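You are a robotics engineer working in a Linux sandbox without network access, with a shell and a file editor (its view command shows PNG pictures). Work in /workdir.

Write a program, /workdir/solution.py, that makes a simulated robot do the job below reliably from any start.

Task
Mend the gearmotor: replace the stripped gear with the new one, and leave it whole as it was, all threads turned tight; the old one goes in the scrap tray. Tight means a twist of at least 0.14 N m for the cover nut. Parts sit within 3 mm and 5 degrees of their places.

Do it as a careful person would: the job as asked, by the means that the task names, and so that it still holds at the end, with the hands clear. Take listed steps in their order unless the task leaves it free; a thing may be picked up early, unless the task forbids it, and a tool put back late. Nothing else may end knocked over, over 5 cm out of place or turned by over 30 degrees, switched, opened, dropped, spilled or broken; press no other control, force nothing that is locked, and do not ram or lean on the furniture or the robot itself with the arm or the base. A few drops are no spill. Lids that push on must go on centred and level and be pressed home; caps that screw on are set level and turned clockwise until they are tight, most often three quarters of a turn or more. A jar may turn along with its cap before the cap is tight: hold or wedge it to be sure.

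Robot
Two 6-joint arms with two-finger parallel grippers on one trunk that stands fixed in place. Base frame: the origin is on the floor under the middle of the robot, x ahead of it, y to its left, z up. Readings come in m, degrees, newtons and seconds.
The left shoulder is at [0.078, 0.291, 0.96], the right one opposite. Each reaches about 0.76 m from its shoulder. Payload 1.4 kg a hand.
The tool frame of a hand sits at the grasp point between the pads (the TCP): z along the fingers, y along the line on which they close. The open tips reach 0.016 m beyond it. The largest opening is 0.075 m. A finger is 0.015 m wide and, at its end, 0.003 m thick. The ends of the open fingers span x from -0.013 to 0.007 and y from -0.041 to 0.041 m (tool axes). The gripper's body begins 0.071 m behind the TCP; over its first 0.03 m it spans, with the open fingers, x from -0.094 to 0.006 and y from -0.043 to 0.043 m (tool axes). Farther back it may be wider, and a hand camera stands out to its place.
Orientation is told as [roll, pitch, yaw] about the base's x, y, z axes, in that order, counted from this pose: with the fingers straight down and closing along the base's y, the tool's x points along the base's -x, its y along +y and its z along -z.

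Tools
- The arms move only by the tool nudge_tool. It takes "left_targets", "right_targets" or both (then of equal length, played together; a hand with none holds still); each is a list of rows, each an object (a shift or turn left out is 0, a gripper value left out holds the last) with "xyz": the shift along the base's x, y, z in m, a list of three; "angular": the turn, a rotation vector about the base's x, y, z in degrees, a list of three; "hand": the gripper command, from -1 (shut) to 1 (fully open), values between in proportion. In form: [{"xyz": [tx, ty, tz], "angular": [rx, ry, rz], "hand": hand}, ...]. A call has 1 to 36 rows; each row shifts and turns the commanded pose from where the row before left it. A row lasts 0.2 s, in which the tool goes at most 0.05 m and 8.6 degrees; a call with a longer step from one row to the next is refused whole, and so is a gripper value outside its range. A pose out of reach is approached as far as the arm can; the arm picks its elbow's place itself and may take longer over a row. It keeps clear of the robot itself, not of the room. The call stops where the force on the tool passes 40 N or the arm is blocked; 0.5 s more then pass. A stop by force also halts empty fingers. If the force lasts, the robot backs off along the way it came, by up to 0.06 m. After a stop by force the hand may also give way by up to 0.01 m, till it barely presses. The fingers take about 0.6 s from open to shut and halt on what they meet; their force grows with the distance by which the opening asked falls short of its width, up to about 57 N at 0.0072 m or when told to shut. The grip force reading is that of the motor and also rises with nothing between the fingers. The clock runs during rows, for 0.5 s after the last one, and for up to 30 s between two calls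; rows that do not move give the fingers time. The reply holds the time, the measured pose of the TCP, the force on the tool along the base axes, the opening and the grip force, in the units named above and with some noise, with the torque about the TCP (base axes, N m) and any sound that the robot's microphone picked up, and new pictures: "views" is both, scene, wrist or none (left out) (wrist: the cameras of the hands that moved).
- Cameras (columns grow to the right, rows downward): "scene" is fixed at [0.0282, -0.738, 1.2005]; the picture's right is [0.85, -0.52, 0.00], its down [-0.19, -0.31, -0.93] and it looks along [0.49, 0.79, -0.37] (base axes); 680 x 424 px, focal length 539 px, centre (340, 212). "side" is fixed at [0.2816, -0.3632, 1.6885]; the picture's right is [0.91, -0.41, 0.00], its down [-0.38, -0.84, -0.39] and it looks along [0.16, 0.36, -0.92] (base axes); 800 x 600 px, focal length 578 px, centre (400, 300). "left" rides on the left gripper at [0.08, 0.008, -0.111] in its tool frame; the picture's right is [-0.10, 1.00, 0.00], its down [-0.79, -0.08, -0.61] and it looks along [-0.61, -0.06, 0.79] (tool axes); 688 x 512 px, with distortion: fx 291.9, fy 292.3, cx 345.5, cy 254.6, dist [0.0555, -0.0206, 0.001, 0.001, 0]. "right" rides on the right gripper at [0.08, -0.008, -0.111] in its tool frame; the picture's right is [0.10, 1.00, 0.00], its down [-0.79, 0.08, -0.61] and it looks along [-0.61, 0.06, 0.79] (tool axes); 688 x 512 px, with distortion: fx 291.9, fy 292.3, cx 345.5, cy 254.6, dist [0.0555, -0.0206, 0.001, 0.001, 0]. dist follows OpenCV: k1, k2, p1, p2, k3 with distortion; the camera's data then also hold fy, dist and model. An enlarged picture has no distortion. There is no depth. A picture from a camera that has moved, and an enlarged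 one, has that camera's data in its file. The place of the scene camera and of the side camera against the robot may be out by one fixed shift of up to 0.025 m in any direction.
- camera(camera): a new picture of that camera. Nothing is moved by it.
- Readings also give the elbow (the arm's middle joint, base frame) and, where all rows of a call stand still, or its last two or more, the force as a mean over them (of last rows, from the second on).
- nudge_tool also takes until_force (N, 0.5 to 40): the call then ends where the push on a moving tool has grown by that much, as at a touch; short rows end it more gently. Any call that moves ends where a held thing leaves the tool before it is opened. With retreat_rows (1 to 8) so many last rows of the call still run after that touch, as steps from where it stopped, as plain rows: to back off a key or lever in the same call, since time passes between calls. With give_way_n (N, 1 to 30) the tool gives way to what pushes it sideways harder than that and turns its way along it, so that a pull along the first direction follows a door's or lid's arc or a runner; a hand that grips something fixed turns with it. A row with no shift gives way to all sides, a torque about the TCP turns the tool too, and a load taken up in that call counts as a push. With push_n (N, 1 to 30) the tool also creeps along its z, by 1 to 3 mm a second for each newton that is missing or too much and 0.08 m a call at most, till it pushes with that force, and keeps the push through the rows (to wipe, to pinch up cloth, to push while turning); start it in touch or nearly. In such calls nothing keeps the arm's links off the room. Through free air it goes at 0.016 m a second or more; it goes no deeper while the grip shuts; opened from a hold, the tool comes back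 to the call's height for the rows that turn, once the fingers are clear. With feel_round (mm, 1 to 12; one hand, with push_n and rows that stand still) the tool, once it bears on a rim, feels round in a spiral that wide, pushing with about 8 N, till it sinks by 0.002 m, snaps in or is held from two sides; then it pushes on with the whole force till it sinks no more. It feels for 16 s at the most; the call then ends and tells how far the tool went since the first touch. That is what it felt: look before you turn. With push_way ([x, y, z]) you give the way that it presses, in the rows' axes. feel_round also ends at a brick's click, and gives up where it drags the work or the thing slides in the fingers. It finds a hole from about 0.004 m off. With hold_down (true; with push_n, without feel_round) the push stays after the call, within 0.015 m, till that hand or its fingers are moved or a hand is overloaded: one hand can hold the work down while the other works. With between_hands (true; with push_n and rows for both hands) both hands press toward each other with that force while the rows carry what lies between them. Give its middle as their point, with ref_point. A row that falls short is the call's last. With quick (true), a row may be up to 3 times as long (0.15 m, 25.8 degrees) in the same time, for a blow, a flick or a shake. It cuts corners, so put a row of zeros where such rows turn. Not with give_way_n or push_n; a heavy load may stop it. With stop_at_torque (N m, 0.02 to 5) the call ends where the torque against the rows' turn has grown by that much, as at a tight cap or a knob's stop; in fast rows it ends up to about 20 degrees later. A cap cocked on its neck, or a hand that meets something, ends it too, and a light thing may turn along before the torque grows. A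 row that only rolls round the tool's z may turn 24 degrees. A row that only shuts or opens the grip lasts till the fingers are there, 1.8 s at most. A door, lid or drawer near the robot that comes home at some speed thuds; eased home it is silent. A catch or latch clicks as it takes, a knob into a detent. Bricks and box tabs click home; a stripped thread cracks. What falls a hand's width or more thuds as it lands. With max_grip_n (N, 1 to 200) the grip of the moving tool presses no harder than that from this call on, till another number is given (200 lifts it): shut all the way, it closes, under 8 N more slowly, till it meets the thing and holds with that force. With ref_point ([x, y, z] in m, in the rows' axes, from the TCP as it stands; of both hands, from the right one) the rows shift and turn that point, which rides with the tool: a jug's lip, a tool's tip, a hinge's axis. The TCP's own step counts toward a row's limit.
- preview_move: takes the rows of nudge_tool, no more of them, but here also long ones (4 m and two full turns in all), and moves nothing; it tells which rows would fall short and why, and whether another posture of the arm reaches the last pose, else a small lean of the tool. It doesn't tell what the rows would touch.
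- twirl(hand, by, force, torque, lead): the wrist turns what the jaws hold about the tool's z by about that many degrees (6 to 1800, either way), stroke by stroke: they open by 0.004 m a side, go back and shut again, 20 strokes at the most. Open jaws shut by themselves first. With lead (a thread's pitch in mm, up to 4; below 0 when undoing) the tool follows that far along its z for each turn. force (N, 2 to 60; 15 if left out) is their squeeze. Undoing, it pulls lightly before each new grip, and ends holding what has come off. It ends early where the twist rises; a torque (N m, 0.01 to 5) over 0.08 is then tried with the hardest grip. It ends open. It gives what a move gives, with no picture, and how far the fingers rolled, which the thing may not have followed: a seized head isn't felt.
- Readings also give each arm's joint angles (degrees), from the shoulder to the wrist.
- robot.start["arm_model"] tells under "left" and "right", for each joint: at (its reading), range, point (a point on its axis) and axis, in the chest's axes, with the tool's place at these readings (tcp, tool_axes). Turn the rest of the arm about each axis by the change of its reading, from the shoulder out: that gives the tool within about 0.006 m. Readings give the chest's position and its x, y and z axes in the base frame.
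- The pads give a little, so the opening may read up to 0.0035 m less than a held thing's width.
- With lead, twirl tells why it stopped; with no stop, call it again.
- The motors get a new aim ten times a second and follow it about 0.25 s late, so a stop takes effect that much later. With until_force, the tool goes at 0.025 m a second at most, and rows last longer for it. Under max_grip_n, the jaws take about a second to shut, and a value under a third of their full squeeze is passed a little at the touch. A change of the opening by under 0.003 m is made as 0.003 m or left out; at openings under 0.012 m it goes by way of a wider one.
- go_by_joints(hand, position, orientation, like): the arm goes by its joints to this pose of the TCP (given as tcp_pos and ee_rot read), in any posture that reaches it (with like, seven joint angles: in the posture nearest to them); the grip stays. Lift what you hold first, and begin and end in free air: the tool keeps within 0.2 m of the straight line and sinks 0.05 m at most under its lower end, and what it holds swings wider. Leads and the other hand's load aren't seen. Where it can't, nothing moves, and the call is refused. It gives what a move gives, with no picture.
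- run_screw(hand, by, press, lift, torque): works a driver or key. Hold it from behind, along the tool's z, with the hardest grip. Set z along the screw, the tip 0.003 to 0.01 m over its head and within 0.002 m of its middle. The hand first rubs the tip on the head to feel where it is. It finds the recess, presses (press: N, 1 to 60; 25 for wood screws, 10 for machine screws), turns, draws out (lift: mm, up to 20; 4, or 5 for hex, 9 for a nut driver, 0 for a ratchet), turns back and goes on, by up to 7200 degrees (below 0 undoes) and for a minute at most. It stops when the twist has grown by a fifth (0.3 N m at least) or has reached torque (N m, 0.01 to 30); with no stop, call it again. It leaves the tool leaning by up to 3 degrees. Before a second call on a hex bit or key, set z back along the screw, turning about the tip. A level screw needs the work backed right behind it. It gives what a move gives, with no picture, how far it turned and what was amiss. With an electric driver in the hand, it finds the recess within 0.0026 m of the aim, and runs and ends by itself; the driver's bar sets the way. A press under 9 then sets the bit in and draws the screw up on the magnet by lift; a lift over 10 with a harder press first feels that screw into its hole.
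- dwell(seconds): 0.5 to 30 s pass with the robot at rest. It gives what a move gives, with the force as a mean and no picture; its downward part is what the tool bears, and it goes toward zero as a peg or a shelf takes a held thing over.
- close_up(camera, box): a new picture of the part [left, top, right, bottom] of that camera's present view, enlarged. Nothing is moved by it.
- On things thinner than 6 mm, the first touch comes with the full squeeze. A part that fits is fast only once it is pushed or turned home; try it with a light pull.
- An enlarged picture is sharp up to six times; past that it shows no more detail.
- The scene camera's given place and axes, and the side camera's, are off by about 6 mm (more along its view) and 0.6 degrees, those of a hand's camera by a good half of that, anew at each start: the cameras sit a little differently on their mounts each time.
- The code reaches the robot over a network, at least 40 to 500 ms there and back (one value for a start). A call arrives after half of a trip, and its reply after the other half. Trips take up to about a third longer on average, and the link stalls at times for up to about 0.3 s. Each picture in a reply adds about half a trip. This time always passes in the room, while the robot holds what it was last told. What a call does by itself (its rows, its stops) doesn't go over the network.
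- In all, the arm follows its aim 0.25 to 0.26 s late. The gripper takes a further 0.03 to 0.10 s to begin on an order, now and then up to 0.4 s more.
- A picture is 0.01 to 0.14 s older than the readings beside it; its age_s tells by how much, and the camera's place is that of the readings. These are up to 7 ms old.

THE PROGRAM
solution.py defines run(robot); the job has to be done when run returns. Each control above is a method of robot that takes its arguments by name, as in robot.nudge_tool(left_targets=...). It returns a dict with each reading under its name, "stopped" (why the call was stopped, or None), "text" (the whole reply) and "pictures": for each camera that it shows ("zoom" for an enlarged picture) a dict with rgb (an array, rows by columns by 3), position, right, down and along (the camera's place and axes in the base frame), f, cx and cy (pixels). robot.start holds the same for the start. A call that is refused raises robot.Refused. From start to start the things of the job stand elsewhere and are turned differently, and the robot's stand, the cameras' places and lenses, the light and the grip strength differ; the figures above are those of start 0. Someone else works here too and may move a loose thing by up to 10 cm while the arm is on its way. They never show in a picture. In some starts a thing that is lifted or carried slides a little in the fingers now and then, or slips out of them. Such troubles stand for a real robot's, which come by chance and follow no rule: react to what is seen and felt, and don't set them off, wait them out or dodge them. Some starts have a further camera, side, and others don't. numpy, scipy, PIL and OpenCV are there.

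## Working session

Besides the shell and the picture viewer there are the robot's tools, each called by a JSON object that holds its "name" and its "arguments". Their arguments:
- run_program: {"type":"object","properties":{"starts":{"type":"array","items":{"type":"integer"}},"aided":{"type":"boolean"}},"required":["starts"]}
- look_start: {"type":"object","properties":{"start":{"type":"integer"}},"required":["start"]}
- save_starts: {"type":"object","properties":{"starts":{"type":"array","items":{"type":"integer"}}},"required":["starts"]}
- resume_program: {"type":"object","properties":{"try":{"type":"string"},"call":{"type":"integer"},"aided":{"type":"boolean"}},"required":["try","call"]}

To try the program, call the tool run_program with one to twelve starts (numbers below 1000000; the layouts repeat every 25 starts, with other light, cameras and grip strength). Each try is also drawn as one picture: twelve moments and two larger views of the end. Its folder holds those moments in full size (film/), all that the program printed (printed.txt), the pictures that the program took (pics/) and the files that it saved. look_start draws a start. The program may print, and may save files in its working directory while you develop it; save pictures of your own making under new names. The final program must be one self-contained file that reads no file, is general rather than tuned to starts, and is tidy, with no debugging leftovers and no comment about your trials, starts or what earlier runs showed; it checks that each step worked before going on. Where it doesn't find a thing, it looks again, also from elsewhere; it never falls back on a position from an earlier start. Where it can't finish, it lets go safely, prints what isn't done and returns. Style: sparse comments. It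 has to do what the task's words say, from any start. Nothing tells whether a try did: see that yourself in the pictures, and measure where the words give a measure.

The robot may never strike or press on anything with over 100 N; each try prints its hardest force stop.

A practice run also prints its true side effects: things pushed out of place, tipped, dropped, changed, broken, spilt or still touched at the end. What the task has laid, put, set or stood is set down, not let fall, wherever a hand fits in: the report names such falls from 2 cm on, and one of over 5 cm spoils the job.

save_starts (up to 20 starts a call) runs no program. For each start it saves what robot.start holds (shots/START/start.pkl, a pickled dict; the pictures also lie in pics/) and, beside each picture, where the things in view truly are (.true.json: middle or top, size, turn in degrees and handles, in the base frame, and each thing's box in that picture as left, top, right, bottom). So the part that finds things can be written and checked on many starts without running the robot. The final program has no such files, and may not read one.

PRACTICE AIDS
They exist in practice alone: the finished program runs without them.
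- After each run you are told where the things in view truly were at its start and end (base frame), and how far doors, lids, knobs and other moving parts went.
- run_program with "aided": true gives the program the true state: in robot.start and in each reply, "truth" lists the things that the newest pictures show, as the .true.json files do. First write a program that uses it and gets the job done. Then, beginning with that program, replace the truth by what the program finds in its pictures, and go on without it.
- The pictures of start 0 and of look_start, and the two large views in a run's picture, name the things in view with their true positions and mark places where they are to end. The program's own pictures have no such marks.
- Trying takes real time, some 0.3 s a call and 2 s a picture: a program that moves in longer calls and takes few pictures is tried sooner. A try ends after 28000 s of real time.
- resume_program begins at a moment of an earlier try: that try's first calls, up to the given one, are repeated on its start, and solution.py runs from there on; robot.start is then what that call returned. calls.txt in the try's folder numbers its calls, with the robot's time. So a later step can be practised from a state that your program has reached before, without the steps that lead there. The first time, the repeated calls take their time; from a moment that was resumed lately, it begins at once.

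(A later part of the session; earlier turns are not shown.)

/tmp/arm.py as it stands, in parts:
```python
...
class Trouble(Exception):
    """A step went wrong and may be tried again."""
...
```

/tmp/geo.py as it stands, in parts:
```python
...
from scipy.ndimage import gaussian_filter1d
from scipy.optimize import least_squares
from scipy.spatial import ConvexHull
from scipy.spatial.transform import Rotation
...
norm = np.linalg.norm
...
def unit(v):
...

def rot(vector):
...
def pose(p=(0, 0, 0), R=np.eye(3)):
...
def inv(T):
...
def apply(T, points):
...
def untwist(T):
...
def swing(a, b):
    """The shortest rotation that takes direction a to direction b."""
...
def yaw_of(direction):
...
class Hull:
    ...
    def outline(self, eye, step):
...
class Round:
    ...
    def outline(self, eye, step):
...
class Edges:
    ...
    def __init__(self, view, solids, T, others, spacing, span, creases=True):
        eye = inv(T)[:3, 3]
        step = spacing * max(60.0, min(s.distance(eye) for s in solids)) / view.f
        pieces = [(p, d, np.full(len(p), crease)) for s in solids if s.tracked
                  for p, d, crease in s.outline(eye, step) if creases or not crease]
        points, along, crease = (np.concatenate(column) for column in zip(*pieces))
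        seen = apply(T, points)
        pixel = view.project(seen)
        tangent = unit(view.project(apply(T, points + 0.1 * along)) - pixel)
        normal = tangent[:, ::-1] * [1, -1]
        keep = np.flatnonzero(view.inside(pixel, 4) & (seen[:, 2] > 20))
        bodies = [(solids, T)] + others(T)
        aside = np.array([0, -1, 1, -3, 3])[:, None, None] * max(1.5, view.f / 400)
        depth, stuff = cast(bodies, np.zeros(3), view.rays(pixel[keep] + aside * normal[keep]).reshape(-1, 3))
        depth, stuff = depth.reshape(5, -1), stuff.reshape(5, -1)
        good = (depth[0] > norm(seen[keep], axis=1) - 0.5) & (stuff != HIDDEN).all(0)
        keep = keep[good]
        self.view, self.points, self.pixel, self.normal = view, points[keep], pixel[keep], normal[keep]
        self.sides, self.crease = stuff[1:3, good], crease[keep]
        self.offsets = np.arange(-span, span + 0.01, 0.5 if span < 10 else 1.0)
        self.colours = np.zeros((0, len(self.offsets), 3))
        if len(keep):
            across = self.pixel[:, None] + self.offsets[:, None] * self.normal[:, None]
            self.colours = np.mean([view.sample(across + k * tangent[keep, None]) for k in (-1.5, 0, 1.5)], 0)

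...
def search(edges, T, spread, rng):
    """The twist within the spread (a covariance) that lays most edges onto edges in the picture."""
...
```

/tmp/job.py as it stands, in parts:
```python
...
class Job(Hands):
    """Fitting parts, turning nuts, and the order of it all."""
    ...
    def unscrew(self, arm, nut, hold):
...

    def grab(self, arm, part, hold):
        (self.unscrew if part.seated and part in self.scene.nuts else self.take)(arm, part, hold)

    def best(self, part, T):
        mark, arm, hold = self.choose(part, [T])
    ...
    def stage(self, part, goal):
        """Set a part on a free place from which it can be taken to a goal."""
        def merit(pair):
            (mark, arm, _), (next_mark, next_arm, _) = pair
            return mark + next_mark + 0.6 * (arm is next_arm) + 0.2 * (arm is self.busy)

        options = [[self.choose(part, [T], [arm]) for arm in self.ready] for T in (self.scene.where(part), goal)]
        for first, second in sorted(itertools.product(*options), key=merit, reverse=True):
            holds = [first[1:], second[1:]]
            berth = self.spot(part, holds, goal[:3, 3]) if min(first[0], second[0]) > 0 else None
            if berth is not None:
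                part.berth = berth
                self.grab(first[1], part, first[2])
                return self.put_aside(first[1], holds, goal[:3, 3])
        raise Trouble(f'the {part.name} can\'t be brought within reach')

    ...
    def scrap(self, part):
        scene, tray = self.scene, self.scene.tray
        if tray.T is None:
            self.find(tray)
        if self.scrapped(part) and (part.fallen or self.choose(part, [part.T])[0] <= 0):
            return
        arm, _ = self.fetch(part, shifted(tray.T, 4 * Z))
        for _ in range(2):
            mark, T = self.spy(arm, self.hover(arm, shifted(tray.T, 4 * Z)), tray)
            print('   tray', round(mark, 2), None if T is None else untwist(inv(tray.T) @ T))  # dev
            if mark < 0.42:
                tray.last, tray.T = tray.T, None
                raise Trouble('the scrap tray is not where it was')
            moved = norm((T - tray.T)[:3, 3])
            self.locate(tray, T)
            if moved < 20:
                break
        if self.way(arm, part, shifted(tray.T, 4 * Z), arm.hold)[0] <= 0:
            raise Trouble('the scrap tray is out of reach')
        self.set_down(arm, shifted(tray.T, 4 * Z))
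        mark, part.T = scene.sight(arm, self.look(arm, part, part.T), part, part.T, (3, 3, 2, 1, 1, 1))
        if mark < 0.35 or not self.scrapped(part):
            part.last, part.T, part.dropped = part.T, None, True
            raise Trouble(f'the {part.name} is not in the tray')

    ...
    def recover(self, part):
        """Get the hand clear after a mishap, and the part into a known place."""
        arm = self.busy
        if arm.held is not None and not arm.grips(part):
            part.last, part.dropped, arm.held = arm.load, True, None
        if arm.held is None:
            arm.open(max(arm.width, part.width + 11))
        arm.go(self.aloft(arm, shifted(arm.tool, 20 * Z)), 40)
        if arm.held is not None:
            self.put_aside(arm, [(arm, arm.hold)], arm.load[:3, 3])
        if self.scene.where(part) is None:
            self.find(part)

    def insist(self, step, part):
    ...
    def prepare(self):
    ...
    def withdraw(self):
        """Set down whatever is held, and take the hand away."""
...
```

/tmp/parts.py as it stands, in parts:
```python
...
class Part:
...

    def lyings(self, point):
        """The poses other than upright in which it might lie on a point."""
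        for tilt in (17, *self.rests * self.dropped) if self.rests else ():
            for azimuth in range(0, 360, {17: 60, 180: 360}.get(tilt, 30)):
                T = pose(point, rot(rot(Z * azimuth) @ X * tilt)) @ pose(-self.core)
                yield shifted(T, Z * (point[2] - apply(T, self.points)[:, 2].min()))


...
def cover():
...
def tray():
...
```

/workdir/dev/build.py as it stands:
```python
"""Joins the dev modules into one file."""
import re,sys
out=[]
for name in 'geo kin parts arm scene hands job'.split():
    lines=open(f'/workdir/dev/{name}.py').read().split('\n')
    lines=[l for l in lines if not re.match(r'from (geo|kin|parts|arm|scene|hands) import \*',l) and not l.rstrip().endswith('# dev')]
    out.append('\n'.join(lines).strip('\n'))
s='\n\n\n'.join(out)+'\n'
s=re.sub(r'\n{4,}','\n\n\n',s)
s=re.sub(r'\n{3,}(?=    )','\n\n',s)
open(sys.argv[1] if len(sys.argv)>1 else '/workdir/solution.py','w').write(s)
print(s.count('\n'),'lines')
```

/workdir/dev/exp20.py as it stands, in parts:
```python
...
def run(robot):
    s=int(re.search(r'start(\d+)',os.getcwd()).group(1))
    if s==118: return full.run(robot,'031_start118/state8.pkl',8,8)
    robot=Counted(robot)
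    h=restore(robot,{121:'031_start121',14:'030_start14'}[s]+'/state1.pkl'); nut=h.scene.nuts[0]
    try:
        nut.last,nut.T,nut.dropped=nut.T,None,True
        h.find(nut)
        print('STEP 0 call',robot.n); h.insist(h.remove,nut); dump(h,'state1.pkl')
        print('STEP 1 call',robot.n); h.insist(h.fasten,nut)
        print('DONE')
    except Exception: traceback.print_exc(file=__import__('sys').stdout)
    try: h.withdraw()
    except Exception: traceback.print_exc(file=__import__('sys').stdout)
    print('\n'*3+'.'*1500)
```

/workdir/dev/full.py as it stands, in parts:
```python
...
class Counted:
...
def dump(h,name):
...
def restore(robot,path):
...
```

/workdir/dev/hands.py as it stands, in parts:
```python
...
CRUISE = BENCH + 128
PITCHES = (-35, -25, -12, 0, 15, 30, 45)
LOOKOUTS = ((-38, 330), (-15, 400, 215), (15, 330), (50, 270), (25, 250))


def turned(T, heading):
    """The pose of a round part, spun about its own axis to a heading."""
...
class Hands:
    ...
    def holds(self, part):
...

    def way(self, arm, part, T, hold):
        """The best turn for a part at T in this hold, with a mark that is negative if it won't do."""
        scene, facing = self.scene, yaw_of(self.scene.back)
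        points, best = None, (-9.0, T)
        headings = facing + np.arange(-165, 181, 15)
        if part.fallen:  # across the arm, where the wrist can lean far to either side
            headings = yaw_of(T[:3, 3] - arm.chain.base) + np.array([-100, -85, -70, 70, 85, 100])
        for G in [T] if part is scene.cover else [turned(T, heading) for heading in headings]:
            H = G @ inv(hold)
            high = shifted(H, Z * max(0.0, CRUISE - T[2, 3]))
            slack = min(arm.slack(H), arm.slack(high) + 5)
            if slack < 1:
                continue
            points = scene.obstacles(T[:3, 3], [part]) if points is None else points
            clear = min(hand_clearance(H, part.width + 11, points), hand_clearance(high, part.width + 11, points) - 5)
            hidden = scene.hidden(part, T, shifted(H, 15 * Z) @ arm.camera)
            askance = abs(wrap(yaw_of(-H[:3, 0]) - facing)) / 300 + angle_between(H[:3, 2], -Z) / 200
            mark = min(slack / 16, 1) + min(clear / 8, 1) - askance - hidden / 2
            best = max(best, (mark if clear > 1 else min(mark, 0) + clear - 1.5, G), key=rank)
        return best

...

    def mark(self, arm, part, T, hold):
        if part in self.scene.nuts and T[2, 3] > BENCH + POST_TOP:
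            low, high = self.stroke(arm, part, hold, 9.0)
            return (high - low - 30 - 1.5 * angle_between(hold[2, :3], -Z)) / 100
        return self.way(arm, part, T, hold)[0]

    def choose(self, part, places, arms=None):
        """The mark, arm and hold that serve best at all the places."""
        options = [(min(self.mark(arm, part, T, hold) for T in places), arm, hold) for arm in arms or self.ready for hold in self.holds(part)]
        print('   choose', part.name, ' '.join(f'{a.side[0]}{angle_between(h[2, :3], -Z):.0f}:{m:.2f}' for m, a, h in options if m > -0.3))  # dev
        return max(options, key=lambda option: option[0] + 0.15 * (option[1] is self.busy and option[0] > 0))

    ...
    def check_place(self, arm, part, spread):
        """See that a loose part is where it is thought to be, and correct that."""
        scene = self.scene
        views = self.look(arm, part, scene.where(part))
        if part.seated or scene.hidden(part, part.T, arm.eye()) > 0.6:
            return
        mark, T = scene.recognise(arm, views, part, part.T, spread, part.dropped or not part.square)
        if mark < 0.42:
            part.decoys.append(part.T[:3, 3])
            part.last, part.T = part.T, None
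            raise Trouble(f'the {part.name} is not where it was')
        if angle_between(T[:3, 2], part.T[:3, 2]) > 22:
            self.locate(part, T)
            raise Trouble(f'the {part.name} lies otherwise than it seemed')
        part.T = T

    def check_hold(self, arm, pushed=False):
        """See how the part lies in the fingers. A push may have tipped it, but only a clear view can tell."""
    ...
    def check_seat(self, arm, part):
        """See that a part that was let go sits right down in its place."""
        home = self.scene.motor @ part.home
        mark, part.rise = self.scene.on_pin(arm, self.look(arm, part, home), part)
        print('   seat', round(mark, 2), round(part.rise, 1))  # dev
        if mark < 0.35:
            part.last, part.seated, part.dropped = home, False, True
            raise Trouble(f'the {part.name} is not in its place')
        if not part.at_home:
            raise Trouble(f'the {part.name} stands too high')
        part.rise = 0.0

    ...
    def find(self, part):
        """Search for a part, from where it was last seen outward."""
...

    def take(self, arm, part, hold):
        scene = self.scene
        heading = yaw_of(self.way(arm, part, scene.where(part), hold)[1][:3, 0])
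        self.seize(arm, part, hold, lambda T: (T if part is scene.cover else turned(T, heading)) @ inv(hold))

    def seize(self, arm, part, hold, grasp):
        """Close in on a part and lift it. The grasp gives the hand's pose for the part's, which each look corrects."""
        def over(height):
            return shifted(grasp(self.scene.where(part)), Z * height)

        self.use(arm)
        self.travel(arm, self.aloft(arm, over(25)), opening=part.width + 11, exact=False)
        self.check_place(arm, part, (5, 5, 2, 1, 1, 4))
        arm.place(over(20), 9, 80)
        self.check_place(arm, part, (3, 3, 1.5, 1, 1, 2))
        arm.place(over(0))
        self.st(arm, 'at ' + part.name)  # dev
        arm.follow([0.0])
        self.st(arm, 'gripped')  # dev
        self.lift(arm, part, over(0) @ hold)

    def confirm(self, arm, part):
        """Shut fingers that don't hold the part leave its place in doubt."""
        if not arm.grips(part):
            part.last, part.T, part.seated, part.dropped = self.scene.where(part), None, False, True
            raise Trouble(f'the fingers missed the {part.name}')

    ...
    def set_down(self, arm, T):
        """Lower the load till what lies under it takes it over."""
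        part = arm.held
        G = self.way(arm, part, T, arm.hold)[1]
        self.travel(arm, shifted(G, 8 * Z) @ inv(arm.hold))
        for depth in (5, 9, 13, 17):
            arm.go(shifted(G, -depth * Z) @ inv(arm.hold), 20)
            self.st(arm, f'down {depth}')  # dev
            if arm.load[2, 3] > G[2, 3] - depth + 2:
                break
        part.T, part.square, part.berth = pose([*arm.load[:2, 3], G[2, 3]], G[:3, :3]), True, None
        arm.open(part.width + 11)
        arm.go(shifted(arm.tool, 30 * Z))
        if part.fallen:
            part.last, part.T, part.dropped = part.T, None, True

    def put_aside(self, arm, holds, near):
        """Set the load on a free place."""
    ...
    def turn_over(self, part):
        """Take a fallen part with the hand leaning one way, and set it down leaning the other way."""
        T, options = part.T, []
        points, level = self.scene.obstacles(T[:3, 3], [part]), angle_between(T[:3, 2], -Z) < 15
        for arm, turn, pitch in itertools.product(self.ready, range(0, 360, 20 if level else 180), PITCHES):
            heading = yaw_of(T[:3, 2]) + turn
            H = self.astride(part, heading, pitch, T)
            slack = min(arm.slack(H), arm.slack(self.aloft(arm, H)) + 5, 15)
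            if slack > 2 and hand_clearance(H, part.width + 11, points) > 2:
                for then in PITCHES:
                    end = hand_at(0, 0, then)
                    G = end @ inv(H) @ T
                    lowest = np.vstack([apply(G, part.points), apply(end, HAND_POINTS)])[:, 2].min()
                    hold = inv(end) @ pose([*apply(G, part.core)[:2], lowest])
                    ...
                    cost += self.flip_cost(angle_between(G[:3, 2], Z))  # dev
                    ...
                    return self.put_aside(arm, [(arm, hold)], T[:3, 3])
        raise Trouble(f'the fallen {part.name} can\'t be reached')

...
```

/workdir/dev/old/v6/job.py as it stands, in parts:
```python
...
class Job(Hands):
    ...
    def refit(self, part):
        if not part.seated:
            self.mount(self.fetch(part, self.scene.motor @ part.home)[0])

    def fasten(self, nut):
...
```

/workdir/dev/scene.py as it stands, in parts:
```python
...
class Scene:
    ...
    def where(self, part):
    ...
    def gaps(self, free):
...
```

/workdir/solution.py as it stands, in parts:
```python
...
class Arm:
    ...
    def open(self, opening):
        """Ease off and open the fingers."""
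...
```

```bash
cd /workdir; python - <<'EOF'
p='/workdir/dev/geo.py'; s=open(p).read()
s=s.replace("from scipy.optimize import least_squares\n","")
s=s.replace("""        pieces = [(p, d, np.full(len(p), crease)) for s in solids if s.tracked
                  for p, d, crease in s.outline(eye, step) if creases or not crease]
        points, along, crease = (np.concatenate(column) for column in zip(*pieces))
""","""        pieces = [(p, d) for s in solids if s.tracked for p, d, crease in s.outline(eye, step) if creases or not crease]
        points, along = (np.concatenate(column) for column in zip(*pieces))
""")
s=s.replace("self.sides, self.crease = stuff[1:3, good], crease[keep]","self.sides = stuff[1:3, good]")
open(p,'w').write(s)
EOF
grep -n "least_squares\|\.crease" dev/*.py | grep -v "^dev/\(cal\|ba0\|t_\)" | head; python dev/build.py; python dev/lint.py solution.py | grep -v "unused local"
```

```text
1735 lines
undefined set()
unused globals {'run'}
unused methods set()
unread attrs set()
unknown attrs {'DOUBT', 'CELL'}
long lines [(851, 134), (936, 131), (944, 143), (945, 131), (954, 142), (958, 134), (973, 137), (998, 132), (1100, 131), (1101, 135), (1113, 142), (1286, 132), (1703, 139)]
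dev []
```

{"name": "run_program", "arguments": {"starts": [143,114,123]}}

```text
start 143: the program ran to its end; ended at 653 s after 349 calls; force stops 0; side effects: none; picture: runs/033_start143/film.png
truly, at the start (base frame, m): new gear middle [0.563, 0.166, 0.753], turned -88.0 degrees; black gear middle [0.51, 0.161, 0.807], turned -90.0 degrees; blue gear middle [0.51, 0.135, 0.814], turned -90.0 degrees; gold gear middle [0.51, 0.108, 0.821], turned -90.0 degrees; output gear middle [0.51, 0.079, 0.839], turned -90.0 degrees; gear cover plate middle [0.51, 0.13, 0.841], turned -90.0 degrees; cover nut middle [0.51, 0.228, 0.845], turned -90.0 degrees; cover nut middle [0.51, 0.032, 0.845], turned -90.0 degrees; stripped gear middle [0.51, 0.187, 0.8], turned -90.0 degrees; scrap tray top [0.51, -0.25, 0.744], turned -90.0 degrees; scrap tray middle [0.51, -0.25, 0.757], turned -90.0 degrees
truly, at the end (base frame, m): new gear middle [0.625, 0.131, 0.747], turned -77.0 degrees; black gear middle [0.501, 0.353, 0.747], turned -29.0 degrees; blue gear middle [0.358, 0.246, 0.747], turned -152.0 degrees; gold gear middle [0.361, 0.175, 0.747], turned -28.0 degrees; output gear middle [0.386, 0.03, 0.758], turned -90.0 degrees; gear cover plate middle [0.418, 0.232, 0.748], turned -90.0 degrees; cover nut middle [0.505, 0.305, 0.746], turned -64.0 degrees; cover nut middle [0.438, 0.014, 0.746], turned -121.0 degrees; stripped gear middle [0.507, -0.247, 0.751], turned -22.0 degrees; scrap tray top [0.51, -0.25, 0.744], turned -90.0 degrees; scrap tray middle [0.51, -0.25, 0.757], turned -90.0 degrees
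Trouble: stopped in row 8 (right hand): the held thing left the tool; the commanded pose is now the measured one.
Trouble: the new gear is not where it was.
Trouble: the new gear can't be brought within reach.
Trouble: the new gear can't be brought within reach.
Trouble: the new gear can't be brought within reach.
Trouble: the new gear can't be brought within reach.
Trouble: the new gear can't be brought within reach.
Trouble: the new gear can't be brought within reach.
Trouble: the new gear can't be brought within reach.
Trouble: the new gear can't be brought within reach.
Trouble: the new gear can't be brought within reach.
Trouble: the new gear can't be brought within reach.
Trouble: the new gear can't be brought within reach.
Stopped: the new gear could not be dealt with. Not done: refit the new gear, refit the black gear, refit the blue gear, refit the gold gear, refit the output gear, refit the cover, fasten the first nut, fasten the second nut

start 114: the program ran to its end; ended at 1061 s after 591 calls; force stops 0; side effects: none; picture: runs/033_start114/film.png
truly, at the start (base frame, m): new gear middle [0.402, 0.024, 0.747], turned 26.0 degrees; black gear middle [0.51, 0.211, 0.807], turned -90.0 degrees; blue gear middle [0.51, 0.185, 0.814], turned -90.0 degrees; gold gear middle [0.51, 0.158, 0.821], turned -90.0 degrees; output gear middle [0.51, 0.129, 0.839], turned -90.0 degrees; gear cover plate middle [0.51, 0.18, 0.841], turned -90.0 degrees; cover nut middle [0.51, 0.278, 0.845], turned -90.0 degrees; cover nut middle [0.51, 0.082, 0.845], turned -90.0 degrees; stripped gear middle [0.51, 0.237, 0.8], turned -90.0 degrees; scrap tray top [0.51, -0.2, 0.744], turned -90.0 degrees; scrap tray middle [0.51, -0.2, 0.757],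 turned -90.0 degrees
truly, at the end (base frame, m): new gear middle [0.51, 0.237, 0.8], turned 98.0 degrees; black gear middle [0.51, 0.211, 0.807], turned -91.0 degrees; blue gear middle [0.51, 0.185, 0.814], turned -90.0 degrees; gold gear middle [0.51, 0.157, 0.821], turned -85.0 degrees; output gear middle [0.51, 0.129, 0.839], turned -89.0 degrees; gear cover plate middle [0.51, 0.18, 0.841], turned -90.0 degrees; cover nut middle [0.51, 0.278, 0.845], turned -142.0 degrees; cover nut middle [0.51, 0.082, 0.845], turned -151.0 degrees; stripped gear middle [0.509, -0.206, 0.751], turned -32.0 degrees; scrap tray top [0.51, -0.2, 0.744], turned -90.0 degrees; scrap tray middle [0.51, -0.2, 0.757], turned -90.0 degrees
Trouble: stopped in row 9 (left hand): the held thing left the tool; the commanded pose is now the measured one.
Trouble: the black gear is not where it was.

start 123: the program ran to its end; ended at 1237 s after 642 calls; force stops 0; side effects: none; picture: runs/033_start123/film.png
truly, at the start (base frame, m): new gear middle [0.45, -0.101, 0.752], turned 2.0 degrees; black gear middle [0.51, 0.061, 0.807], turned -90.0 degrees; blue gear middle [0.51, 0.035, 0.814], turned -90.0 degrees; gold gear middle [0.51, 0.008, 0.821], turned -90.0 degrees; output gear middle [0.51, -0.021, 0.839], turned -90.0 degrees; gear cover plate middle [0.51, 0.03, 0.841], turned -90.0 degrees; cover nut middle [0.51, 0.128, 0.845], turned -90.0 degrees; cover nut middle [0.51, -0.068, 0.845], turned -90.0 degrees; stripped gear middle [0.51, 0.087, 0.8], turned -90.0 degrees; scrap tray top [0.51, -0.35, 0.744], turned -90.0 degrees; scrap tray middle [0.51, -0.35, 0.757], turned -90.0 degrees
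truly, at the end (base frame, m): new gear middle [0.51, 0.087, 0.8], turned -1.0 degrees; black gear middle [0.51, 0.061, 0.807], turned -27.0 degrees; blue gear middle [0.51, 0.035, 0.814], turned -95.0 degrees; gold gear middle [0.51, 0.008, 0.821], turned -143.0 degrees; output gear middle [0.51, -0.021, 0.839], turned -90.0 degrees; gear cover plate middle [0.511, 0.031, 0.841], turned -90.0 degrees; cover nut middle [0.51, 0.128, 0.845], turned -40.0 degrees; cover nut middle [0.51, -0.068, 0.845], turned -91.0 degrees; stripped gear middle [0.513, -0.354, 0.751], turned -109.0 degrees; scrap tray top [0.51, -0.35, 0.744], turned -90.0 degrees; scrap tray middle [0.51, -0.35, 0.757], turned -90.0 degrees
Trouble: the gold gear is not where it was.
```

```bash
cd /workdir; cp solution.py dev/old/solution_033.py; ls runs/033_start143 runs/033_start143/pics | head -20; ls runs/033_start143/pics | tail -12; tail -30 runs/033_start143/calls.txt | cut -c1-200
```

```text
runs/033_start143:
calls.txt
film
film.png
pics
printed.txt
solution.py

runs/033_start143/pics:
000_left.json
000_left.png
000_right.json
000_right.png
000_scene.json
000_scene.png
000_side.json
000_side.png
008_left.json
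008_left.png
009_zoom.json
362_left.json
362_left.png
363_zoom.json
363_zoom.png
368_left.json
368_left.png
369_zoom.json
369_zoom.png
370_zoom.json
370_zoom.png
371_zoom.json
371_zoom.png
320 603.3 s nudge_tool
321 604.8 s nudge_tool
322 607.8 s nudge_tool
323 608.8 s nudge_tool
324 609.0 s camera
325 609.6 s close_up
326 609.9 s close_up
327 610.3 s close_up
328 612.7 s nudge_tool
329 614.4 s nudge_tool
330 616.5 s nudge_tool
331 618.0 s nudge_tool
332 620.2 s nudge_tool
333 621.8 s nudge_tool
334 623.9 s nudge_tool
335 625.5 s nudge_tool
336 627.6 s nudge_tool
337 629.1 s nudge_tool
338 631.3 s nudge_tool
339 632.8 s nudge_tool
340 635.0 s nudge_tool
341 636.6 s nudge_tool
342 638.8 s nudge_tool
343 640.3 s nudge_tool
344 642.5 s nudge_tool
345 644.0 s nudge_tool
346 646.2 s nudge_tool
347 647.7 s nudge_tool
348 649.9 s nudge_tool
349 653.2 s nudge_tool
```

View /workdir/runs/033_start143/film.png

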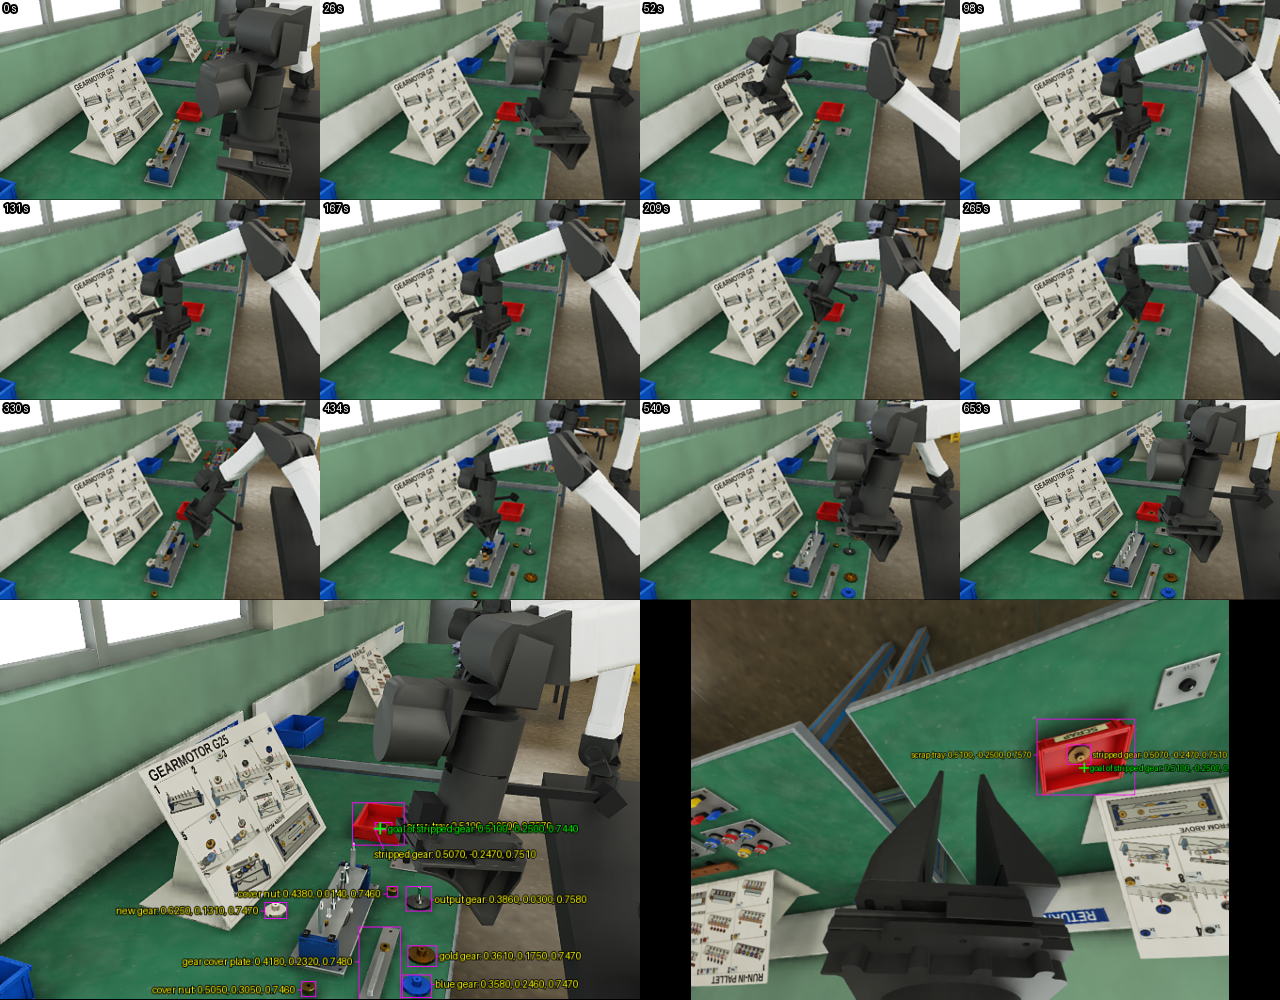

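```bash
cd /workdir/dev; cat t_plan2.py | head -30; cat dbg.py | head -30; grep -h -A400 "not where it was" ../runs/03[01]_*/printed.txt | grep "not where\|found" | head -60
```

```text
from job import *
import time,io,contextlib,pickle,json,glob,sys
np.set_printoptions(suppress=True,linewidth=200,precision=0)
class R: pass
for s in (18,9,6,5,16,17):
    r=R(); r.start=pickle.load(open(f'/workdir/shots/{s}/start.pkl','rb')); h=Job(r); sc=h.scene; d={}
    for f in glob.glob(f'/workdir/shots/{s}/pics/*.true.json'):
        for x in json.load(open(f))['things']:
            if 'centre' in x: d[x['name']]=x
    c=d['gear cover plate']; sc.motor=pose([*1000*np.array(c['centre'][:2]),740],rot(Z*c['yaw']))
    for a in h.arms: a.anchored=True
    for p in sc.parts: p.seated=False
    g=d['new gear']; Rm=rot(np.cross(Z,sc.back)*g['tilt']); T=pose(1000*np.array(g['centre'])-Rm@Z*7.5,Rm)
    print(s,apply(inv(sc.motor),T[:3,3])); h.choose(sc.new,[T])
import os,json,cv2,pickle,sys,numpy as np
from job import *
from mont import mont
np.set_printoptions(suppress=True,linewidth=200,precision=2)
def load(path):
    path=path[:-4] if path.endswith('.png') else path
    p=json.load(open(path+'.json')); p['rgb']=cv2.imread(path+'.png')[:,:,::-1]; return View(p)
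class Lazy:
    def __init__(s,run): s.run=run; s.n=len(os.listdir(f'/workdir/runs/{run}/shots'))
    def __len__(s): return s.n
    def __getitem__(s,i):
        if i>=s.n: raise IndexError
        d=pickle.load(open(f'/workdir/runs/{s.run}/shots/{i}.pkl','rb'))
        for v in set(d['views']):
            v.rgb=cv2.imdecode(v.rgb,1); v.image=(v.rgb*v.gain).astype(np.float32)
        return d
def shots(run):
    if os.path.isdir(f'/workdir/runs/{run}/shots'): return Lazy(run)
    D=pickle.load(open(f'/workdir/runs/{run}/log.pkl','rb'))
    for s in D['shots']:
        for v in s['views']: v.image=(v.rgb*v.gain).astype(np.float32)
    return D['shots']
def overlay(view,items,k=2,gamma=0.8):
    im=cv2.resize(np.clip(view.image,0,255).astype(np.uint8)[:,:,::-1],None,fx=k,fy=k,interpolation=cv2.INTER_CUBIC)
    if gamma!=1: im=(255*(im/255.)**gamma).astype(np.uint8)
    for solids,T,others in items:
        e=Edges(view,solids,T,others if callable(others) else (lambda T:others),4,4)
        if not len(e.points): continue
        settle([e],T,T,np.eye(6)*1e-8,[1])
        for p,w in zip(e.pixel,e.weight):
Trouble: the new gear is not where it was.
   found new gear [-83.34 -65.26   0.42] tilt 1.1
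Trouble: the new gear is not where it was.
   found new gear [84.9  61.69  3.17] tilt 14.5
Trouble: the new gear is not where it was.
   found new gear [53.52 39.67 52.87] tilt 16.6
Trouble: the new gear is not where it was.
Trouble: the new gear is not where it was.
   found new gear [281.05 -69.31   4.37] tilt 10.1
Trouble: the new gear is not where it was.
   found new gear [   5.32 -135.82    2.21] tilt 1.0
   found gold gear [  69.35 -152.74    2.47] tilt 1.0
Trouble: the blue gear is not where it was.
   found blue gear [   2.66 -165.55    1.68] tilt 0.3
Trouble: the new gear is not where it was.
   found new gear [-76.36 101.16   0.58] tilt 1.0
Trouble: the new gear is not where it was.
   found new gear [89.82 80.17  0.18] tilt 0.7
Trouble: the black gear is not where it was.
   found black gear [-243.77    9.8     0.26] tilt 0.7
Trouble: the stripped gear is not where it was.
   found stripped gear [ 186.59 -165.22   -0.22] tilt 4.6
   found scrap tray [257.95  28.72   0.13] tilt 1.2
Trouble: the scrap tray is not where it was.
   found scrap tray [379.53   3.     0.15] tilt 0.6
   found scrap tray [389.3    2.05   0.32] tilt 2.1
Trouble: the new gear is not where it was.
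   found new gear [-35.8   50.67   5.67] tilt 20.4
Trouble: the new gear is not where it was.
   found new gear [-36.51  50.56   5.16] tilt 20.5
Trouble: the new gear is not where it was.
   found new gear [-35.99  50.85   5.47] tilt 20.1
Trouble: the new gear is not where it was.
   found new gear [-36.38  50.54   4.93] tilt 20.4
Trouble: the new gear is not where it was.
   found new gear [-36.1   50.98   5.54] tilt 20.0
Trouble: the new gear is not where it was.
   found new gear [-36.4   50.56   5.05] tilt 20.4
Trouble: the new gear is not where it was.
   found new gear [-36.42  50.56   5.12] tilt 20.3
Trouble: the new gear is not where it was.
```

```bash
cd /workdir/dev; cat > t_reach.py <<'EOF'
from full import *
import io,contextlib,sys
class R: pass
def load(run,k):
    s=int(run.split('start')[1])%25
    r=R(); r.start=pickle.load(open(f'/workdir/shots/{s}/start.pkl','rb'))
    return restore(r,f'{run}/state{k}.pkl')
def quiet(f,*a):
    with contextlib.redirect_stdout(io.StringIO()): return f(*a)
if __name__=='__main__':
  for run in sys.argv[1:]:
    h=load(run,8); sc=h.scene; p=sc.new
    print(run,sc.motor[:3,3],yaw_of(sc.motor[:3,0]),[a.side for a in h.ready])
    room=sc.gaps(~(sc.mat|sc.low)); 
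    for v in range(190,55,-20):
        row=''
        for u in range(-200,201,25):
            P=apply(sc.motor,X*u)+v*sc.back; i,j=np.rint((P[:2]-sc.cells[0,0,:2])/4).astype(int)
            if room[i,j]<16: row+='     .'; continue
            m,a,hold=quiet(h.choose,p,[pose(P)]); row+=f' {m:5.1f}'
        print(v,row,flush=True)
EOF
time python t_reach.py 031_start118 030_start9
```

```text
031_start118 [498.92 129.91 740.  ] -90.49455960014788 ['left', 'right']
190    1.7   1.7   1.5   1.5  -9.0     .     .     .     .     .     .     .     .     .     .     .     .
170    1.8   1.8   1.8   1.8   1.7     .     .     .     .     .     .     .     .     .     .     .     .
150    1.8   1.8   1.7   1.7   1.6   1.6   1.4  -9.0     .     .     .     .     .     .     .     .     .
130    1.9   1.9   1.8   1.8   1.7   1.6   1.4   1.3  -4.5  -9.0  -9.0  -9.0  -9.0  -9.0  -9.0     .     .
110    1.9   1.9   1.8   1.8   1.8   1.7   1.6  -2.4  -5.6  -7.7  -9.0  -9.0  -9.0  -9.0   1.1   1.6   1.8
90    1.9   1.9   1.9   1.9   1.6   1.6   1.5   1.6   1.3   1.3   1.3   0.8  -7.5   0.3   1.7   1.8   1.8
70    1.9   1.9   1.9   1.9   1.6   1.6   1.6   1.6   1.4   1.3   0.4  -1.6  -2.6   0.7   1.6   1.3   1.8
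030_start9 [459.55 131.99 740.  ] -91.20392785881327 ['left', 'right']
190      .     .     .     .     .     .     .     .     .     .     .     .     .     .     .     .     .
170      .     .     .     .     .     .     .     .     .     .     .     .     .     .     .     .     .
150    1.5     .     .     .     .     .     .     .     .     .     .     .     .     .     .   1.8   1.8
130    1.9     .   1.7   1.7   1.4   1.6   1.5   1.6   1.1   1.0   0.8  -2.7   1.4   1.7   1.8   1.8   1.8
110    1.9   1.9   1.9   1.9   1.8   1.8   1.9   1.6   1.6   1.6   1.0   1.4   1.6   1.7   1.7   1.8   1.9
90    1.9   1.9   1.9   1.9   1.8   1.9   1.9   1.9   1.9   1.8   1.5   1.5   1.5   1.6   1.8   1.9   1.9
70    2.0   2.0   2.0   1.9   1.8   1.8   1.7   1.6   1.6   1.5   1.6   1.2   0.6   1.6   1.7   1.8   1.9
real	0m11.787s
user	0m11.782s
sys	0m0.080s
```

```bash
cd /workdir/dev; python - <<'EOF'
p='/workdir/dev/parts.py'; s=open(p).read()
s=s.replace('''    def lyings(self, point):''','''    def canted(self, by):
        """How it comes to lie when fingers that lean sideways by an angle shut on it."""
        rise = (self.neck / 2 + 4) * np.sin(np.radians(abs(by)))
        return pose(Z * (self.height + rise), rot(X * by)) @ pose(-Z * self.height)

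    def lyings(self, point):''')
open(p,'w').write(s)
p='/workdir/dev/hands.py'; s=open(p).read()
s=s.replace("def way(self, arm, part, T, hold):","def way(self, arm, part, T, hold, cants=(0,)):")
s=s.replace("""        for G in [T] if part is scene.cover else [turned(T, heading) for heading in headings]:
            H = G @ inv(hold)
""","""        turns = [T] if part is scene.cover else [turned(T, heading) for heading in headings]
        for G in [turn @ part.canted(cant) for turn in turns for cant in cants]:
            H = G @ inv(hold)
""")
s=s.replace("""    def mark(self, arm, part, T, hold):""","""    def mark(self, arm, part, T, hold, cants):""")
s=s.replace("""        return self.way(arm, part, T, hold)[0]

    def choose(self, part, places, arms=None):""","""        return self.way(arm, part, T, hold, cants)[0]

    def choose(self, part, places, arms=None, cants=(0,)):""")
s=s.replace("""        options = [(min(self.mark(arm, part, T, hold) for T in places), arm, hold) for arm in arms or self.ready for hold in self.holds(part)]
""","""        options = [(min(self.mark(arm, part, T, hold, cants) for T in places), arm, hold)
                   for arm in arms or self.ready for hold in self.holds(part)]
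""")
old=s[s.index("    def take(self, arm, part, hold):"):s.index("    def seize(")]
new='''    def take(self, arm, part, hold, cants=(0,)):
        def facing(T):
            return T if part is self.scene.cover else turned(T, yaw_of(G[:3, 0]))

        G = self.way(arm, part, self.scene.where(part), hold, cants)[1]
        grasp = inv(facing(self.scene.where(part))) @ G @ inv(hold)
        self.seize(arm, part, hold, lambda T: facing(T) @ grasp)

'''
s=s.replace(old,new)
s=s.replace("PITCHES = (-35, -25, -12, 0, 15, 30, 45)\n","PITCHES = (-35, -25, -12, 0, 15, 30, 45)\nCANTS = (0, -12, 12, -22, 22, -30, 30)\n")
open(p,'w').write(s)
p='/workdir/dev/job.py'; s=open(p).read()
s=s.replace('''    def grab(self, arm, part, hold):
        (self.unscrew if part.seated and part in self.scene.nuts else self.take)(arm, part, hold)

''','')
s=s.replace("""        options = [[self.choose(part, [T], [arm]) for arm in self.ready] for T in (self.scene.where(part), goal)]
        for first, second in sorted(itertools.product(*options), key=merit, reverse=True):
""","""        T = self.scene.where(part)
        cants = (0,) if part.seated or self.choose(part, [T])[0] > 0.5 else CANTS
        options = [self.choose(part, [T], [arm], cants) for arm in self.ready], [self.choose(part, [goal], [arm]) for arm in self.ready]
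        for first, second in sorted(itertools.product(*options), key=merit, reverse=True):
""")
s=s.replace("""                self.grab(first[1], part, first[2])
""","""                if part.seated and part in self.scene.nuts:
                    self.unscrew(first[1], part, first[2])
                else:
                    self.take(first[1], part, first[2], cants)
""")
open(p,'w').write(s)
p='/workdir/dev/t_reach.py'; s=open(p).read()
s=s.replace("row+=f' {m:5.1f}'","c=' '\n            if m<0.5: m,a,hold=quiet(h.choose,p,[pose(P)],None,CANTS); c='*'\n            row+=f' {m:4.1f}{c}'")
open(p,'w').write(s)
EOF
grep -n "grab" *.py | grep -v "^exp"; time python t_reach.py 031_start118 030_start9 031_start117 030_start16 030_start5 030_start6
```

```text
031_start118 [498.92 129.91 740.  ] -90.49455960014788 ['left', 'right']
190   1.7   1.7   1.5   1.5   1.7*     .     .     .     .     .     .     .     .     .     .     .     .
170   1.8   1.8   1.8   1.8   1.7      .     .     .     .     .     .     .     .     .     .     .     .
150   1.8   1.8   1.7   1.7   1.6   1.6   1.4   1.6*     .     .     .     .     .     .     .     .     .
130   1.9   1.9   1.8   1.8   1.7   1.6   1.4   1.3   1.6*  1.6*  1.6*  1.6*  1.5*  1.5*  1.7*     .     .
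110   1.9   1.9   1.8   1.8   1.8   1.7   1.6   1.7*  1.7*  1.6*  1.5*  1.5*  1.5*  1.7*  1.1   1.6   1.8 
90   1.9   1.9   1.9   1.9   1.6   1.6   1.5   1.6   1.3   1.3   1.3   0.8   1.4*  1.8*  1.7   1.8   1.8 
70   1.9   1.9   1.9   1.9   1.6   1.6   1.6   1.6   1.4   1.3   1.3*  1.3*  1.5*  0.7   1.6   1.3   1.8 
030_start9 [459.55 131.99 740.  ] -91.20392785881327 ['left', 'right']
190      .     .     .     .     .     .     .     .     .     .     .     .     .     .     .     .     .
170      .     .     .     .     .     .     .     .     .     .     .     .     .     .     .     .     .
150   1.5      .     .     .     .     .     .     .     .     .     .     .     .     .     .  1.8   1.8 
130   1.9      .  1.7   1.7   1.4   1.6   1.5   1.6   1.1   1.0   0.8   1.6*  1.4   1.7   1.8   1.8   1.8 
110   1.9   1.9   1.9   1.9   1.8   1.8   1.9   1.6   1.6   1.6   1.0   1.4   1.6   1.7   1.7   1.8   1.9 
90   1.9   1.9   1.9   1.9   1.8   1.9   1.9   1.9   1.9   1.8   1.5   1.5   1.5   1.6   1.8   1.9   1.9 
70   2.0   2.0   2.0   1.9   1.8   1.8   1.7   1.6   1.6   1.5   1.6   1.2   0.6   1.6   1.7   1.8   1.9 
031_start117 [ 456.47 -199.25  740.  ] -133.7565698880485 ['left', 'right']
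190   1.6*  1.7*  1.2   1.5*     .     .     .     .     .     .     .     .     .     .     .     .     .
170   1.7*  1.7*  1.6   1.6*     .     .     .     .     .     .     .     .     .     .     .     .     .
150   1.7*  1.1   1.5   1.1      .     .     .     .     .     .     .     .     .     .     .     .     .
130   1.7*  1.5   1.5   1.4   1.2      .     .     .     .  1.0   1.6   1.7   1.8   1.9   1.9   1.9   1.9 
110   0.9   1.4   1.5   1.6   1.6   1.7   1.9   1.7   1.7   1.7   1.8   1.8   1.8   1.9   2.0   2.0   2.0 
90   0.8   1.5   1.5   1.6   1.6   1.9   1.9   2.0   2.0   2.0   2.0   1.9   1.9   1.9   2.0   2.0   2.0 
70   1.4   0.9   1.4   1.5   1.5   1.6   1.9   1.9   2.0   2.0   2.0   2.0   2.0   2.0   2.0   2.0   2.0 
030_start16 [ 480.18 -232.46  740.  ] -133.8069684474436 ['left', 'right']
190  -9.0*  1.2*  1.7*  0.5   1.6   1.6   1.6   1.8   1.9      .     .     .     .     .     .     .     .
170   1.0*  1.4*  1.5*  1.1   1.6   1.6   1.7   1.7   1.7   1.8   1.9   1.9      .     .     .     .     .
150   1.7*  1.4*  0.9   1.4   1.6   1.6   1.6   1.6   1.8   1.8   1.8   1.8      .  1.8   1.8      .     .
130   1.4*  1.7*  1.0   1.6   1.6   1.6   1.6   1.7   1.3   1.7   1.9   1.0      .  1.2   1.8   1.9   1.9 
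110   1.7*  0.8   1.3   1.5   1.6   1.6   1.6   1.3   1.1   1.3   1.9   1.1   1.1      .     .  1.7   2.0 
90   1.7*  1.7*  1.2   1.5   1.6   1.6   1.8   1.2   1.3   1.2   1.9   1.9   1.6   1.1      .     .     .
70   1.7*  0.6   0.6   1.4   1.4   1.5   1.6   1.6   1.2   1.2   2.0   2.0   1.9   1.3   0.6*  0.9      .
030_start5 [450.58  41.57 740.  ] -87.21619690563213 ['left', 'right']
190      .     .     .     .     .     .     .     .     .     .     .     .     .     .     .     .     .
170      .     .     .     .     .     .     .     .     .     .     .     .     .     .     .     .     .
150      .     .     .     .     .     .     .     .     .     .     .     .     .     .     .     .     .
130   1.9   1.9   1.8   1.8   1.8   1.7   1.6   1.6   1.1   0.6      .  1.3   1.2   1.8   1.7   1.9   1.9 
110   1.9   1.9   1.9   1.9   1.8   1.7   1.6   1.6   1.6   1.6   1.6   1.4   1.8   1.8   1.8   1.9   1.9 
90   2.0   1.9   1.9   1.9   1.8   1.9   1.9   1.6   1.3   1.3   1.5   1.6   1.6   1.8   1.9   1.9   1.9 
70   2.0   2.0   2.0   1.9   1.6   1.5   1.5   1.5   1.5   1.3   1.6*  0.7   1.4   1.9   1.9   1.9   1.9 
030_start6 [505.71 231.21 740.  ] -89.05961114431348 ['left', 'right']
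190      .     .     .     .     .     .     .     .     .     .     .     .     .     .     .     .     .
170      .     .     .     .     .     .     .     .     .     .     .     .     .     .     .     .     .
150      .     .     .     .     .     .     .     .     .     .     .     .     .     .     .     .     .
130      .     .     .     .     .     .     .     .     .  1.5*  1.5*  1.6*  1.6*  0.8   1.6*  1.8*  1.7*
110   1.8   1.9   1.8   1.8   1.7   1.6   1.1   1.6*  1.6*  1.6*  1.6*  1.7*  0.9   1.3   1.3   1.8   1.7 
90   1.9   1.9   1.9   1.8   1.6   1.6   1.5   1.5   1.3   1.4   1.3   1.5   1.4   1.4   1.2   1.8   1.8 
70   1.9   1.8   1.9   1.9   1.5   1.5   1.5   1.5   1.5   1.5   1.2   0.8   1.4*  0.7   1.7   1.8   1.8 
real	1m4.640s
user	1m4.731s
sys	0m0.036s
```

```bash
cd /workdir; for r in runs/033_*; do echo $r; ls -l --time-style=full-iso $r/solution.py $r/film.png $r/pics/000_left.png $r/printed.txt| awk '{print $7,$9}'; done; nproc; uptime; df -h /workdir | tail -1
```

```text
runs/033_start114
00:00:00.000000000 runs/033_start114/film.png
00:00:00.000000000 runs/033_start114/pics/000_left.png
18:09:12.324551077 runs/033_start114/printed.txt
17:38:11.157577940 runs/033_start114/solution.py
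runs/033_start123
00:00:00.000000000 runs/033_start123/film.png
00:00:00.000000000 runs/033_start123/pics/000_left.png
18:16:23.836566849 runs/033_start123/printed.txt
17:38:10.777113972 runs/033_start123/solution.py
runs/033_start143
00:00:00.000000000 runs/033_start143/film.png
00:00:00.000000000 runs/033_start143/pics/000_left.png
18:11:22.348555830 runs/033_start143/printed.txt
17:38:10.517516568 runs/033_start143/solution.py
2
 19:07:00 up 13:01,  0 users,  load average: 0.60, 0.22, 0.08
/dev/vda        252G  8.4G   73G  11% /
```

```bash
cd /workdir/dev; python - <<'EOF'
p='/workdir/dev/parts.py'; s=open(p).read()
s=s.replace('''    def canted(self, by):''','''    def lose(self, last, dropped=False):
        """It has to be looked for, beginning at its last pose."""
        self.last, self.T, self.seated, self.dropped = last, None, False, self.dropped or dropped

    def canted(self, by):''')
open(p,'w').write(s)
p='/workdir/dev/hands.py'; s=open(p).read()
def rep(a,b):
    global s
    assert a in s,a
    s=s.replace(a,b)
rep("part.last, part.T = part.T, None\n            raise Trouble(f'the {part.name} is not where","part.lose(part.T)\n            raise Trouble(f'the {part.name} is not where")
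rep("part.last, part.seated, part.dropped = home, False, True","part.lose(home, True)")
rep("part.last, part.T, part.seated, part.dropped = self.scene.where(part), None, False, True","part.lose(self.scene.where(part), True)")
rep("part.last, part.T, part.dropped = part.T, None, True","part.lose(part.T, True)")
rep("        raise Trouble(f'the fallen {part.name} can","        part.lose(T)\n        raise Trouble(f'the fallen {part.name} can")
open(p,'w').write(s)
p='/workdir/dev/job.py'; s=open(p).read()
rep("        raise Trouble(f'the {part.name} can\\'t be brought","        if not part.seated:\n            part.lose(T)\n        raise Trouble(f'the {part.name} can\\'t be brought")
rep("tray.last, tray.T = tray.T, None","tray.lose(tray.T)")
rep("part.last, part.T, part.dropped = part.T, None, True","part.lose(part.T, True)")
rep("            part.last, part.dropped, arm.held = arm.load, True, None\n","            part.lose(arm.load, True)\n            arm.held = None\n")
open(p,'w').write(s)
EOF
cat > exp21.py <<'EOF'
import full, hands, job
from full import *
import re
def run(robot):
    s=int(re.search(r'start(\d+)',os.getcwd()).group(1))
    robot=Counted(robot); h=Job(robot); sc=h.scene; p=sc.new
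    try:
        h.prepare(); sc.cover.berth=sc.old.berth=None
        def canted(p):
            m,arm,hold=h.choose(p,[p.T],None,(cant,)); print('CANT',cant,m)
            if m>0:
                h.take(arm,p,hold,(cant,)); h0=arm.hold; h.check_hold(arm,True); print('HOLD',untwist(inv(h0)@arm.hold)); h.put_aside(arm,[(arm,hold)],sc.motor[:3,3])
        for cant in (22,-30): h.insist(canted,p)
        print('STEP 0 call',robot.n)
        h.flip_cost=lambda t:-2*t
        a=min(h.ready,key=lambda a:norm(a.chain.base-p.T[:3,3]))
        p.T=p.T.copy(); p.T[:3,:3]=swing(Z,Z+0.01*rot(Z*90)@unit((p.T[:3,3]-a.chain.base)*[1,1,0])); p.fallen=True
        h.turn_over(p); del h.flip_cost; h.find(p)
        if not p.fallen:
            h.flip_cost=lambda t:-2*t; p.T=p.T.copy(); p.T[:3,:3]=swing(Z,Z+0.01*rot(Z*90)@unit((p.T[:3,3]-a.chain.base)*[1,1,0])); p.fallen=True
            h.turn_over(p); del h.flip_cost; h.find(p)
        print('STEP 1 call',robot.n); dump(h,'state1.pkl')
        h.insist(lambda p:h.stage(p,sc.motor@p.home),p)
        print('DONE')
    except Exception: traceback.print_exc(file=__import__('sys').stdout)
    try: h.withdraw()
    except Exception: traceback.print_exc(file=__import__('sys').stdout)
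    print('\n'*3+'.'*1500)
EOF
cd ..; bash dev/use.sh exp21; python dev/build.py /tmp/s.py; python dev/lint.py /tmp/s.py | grep -v "unused local"
```

```text
1756 lines
undefined set()
unused globals {'run'}
unused methods set()
unread attrs set()
unknown attrs {'DOUBT', 'CELL'}
long lines [(860, 134), (945, 131), (953, 143), (954, 131), (963, 142), (967, 134), (982, 137), (1007, 132), (1111, 131), (1112, 135), (1298, 132), (1624, 136), (1724, 139)]
dev []
```

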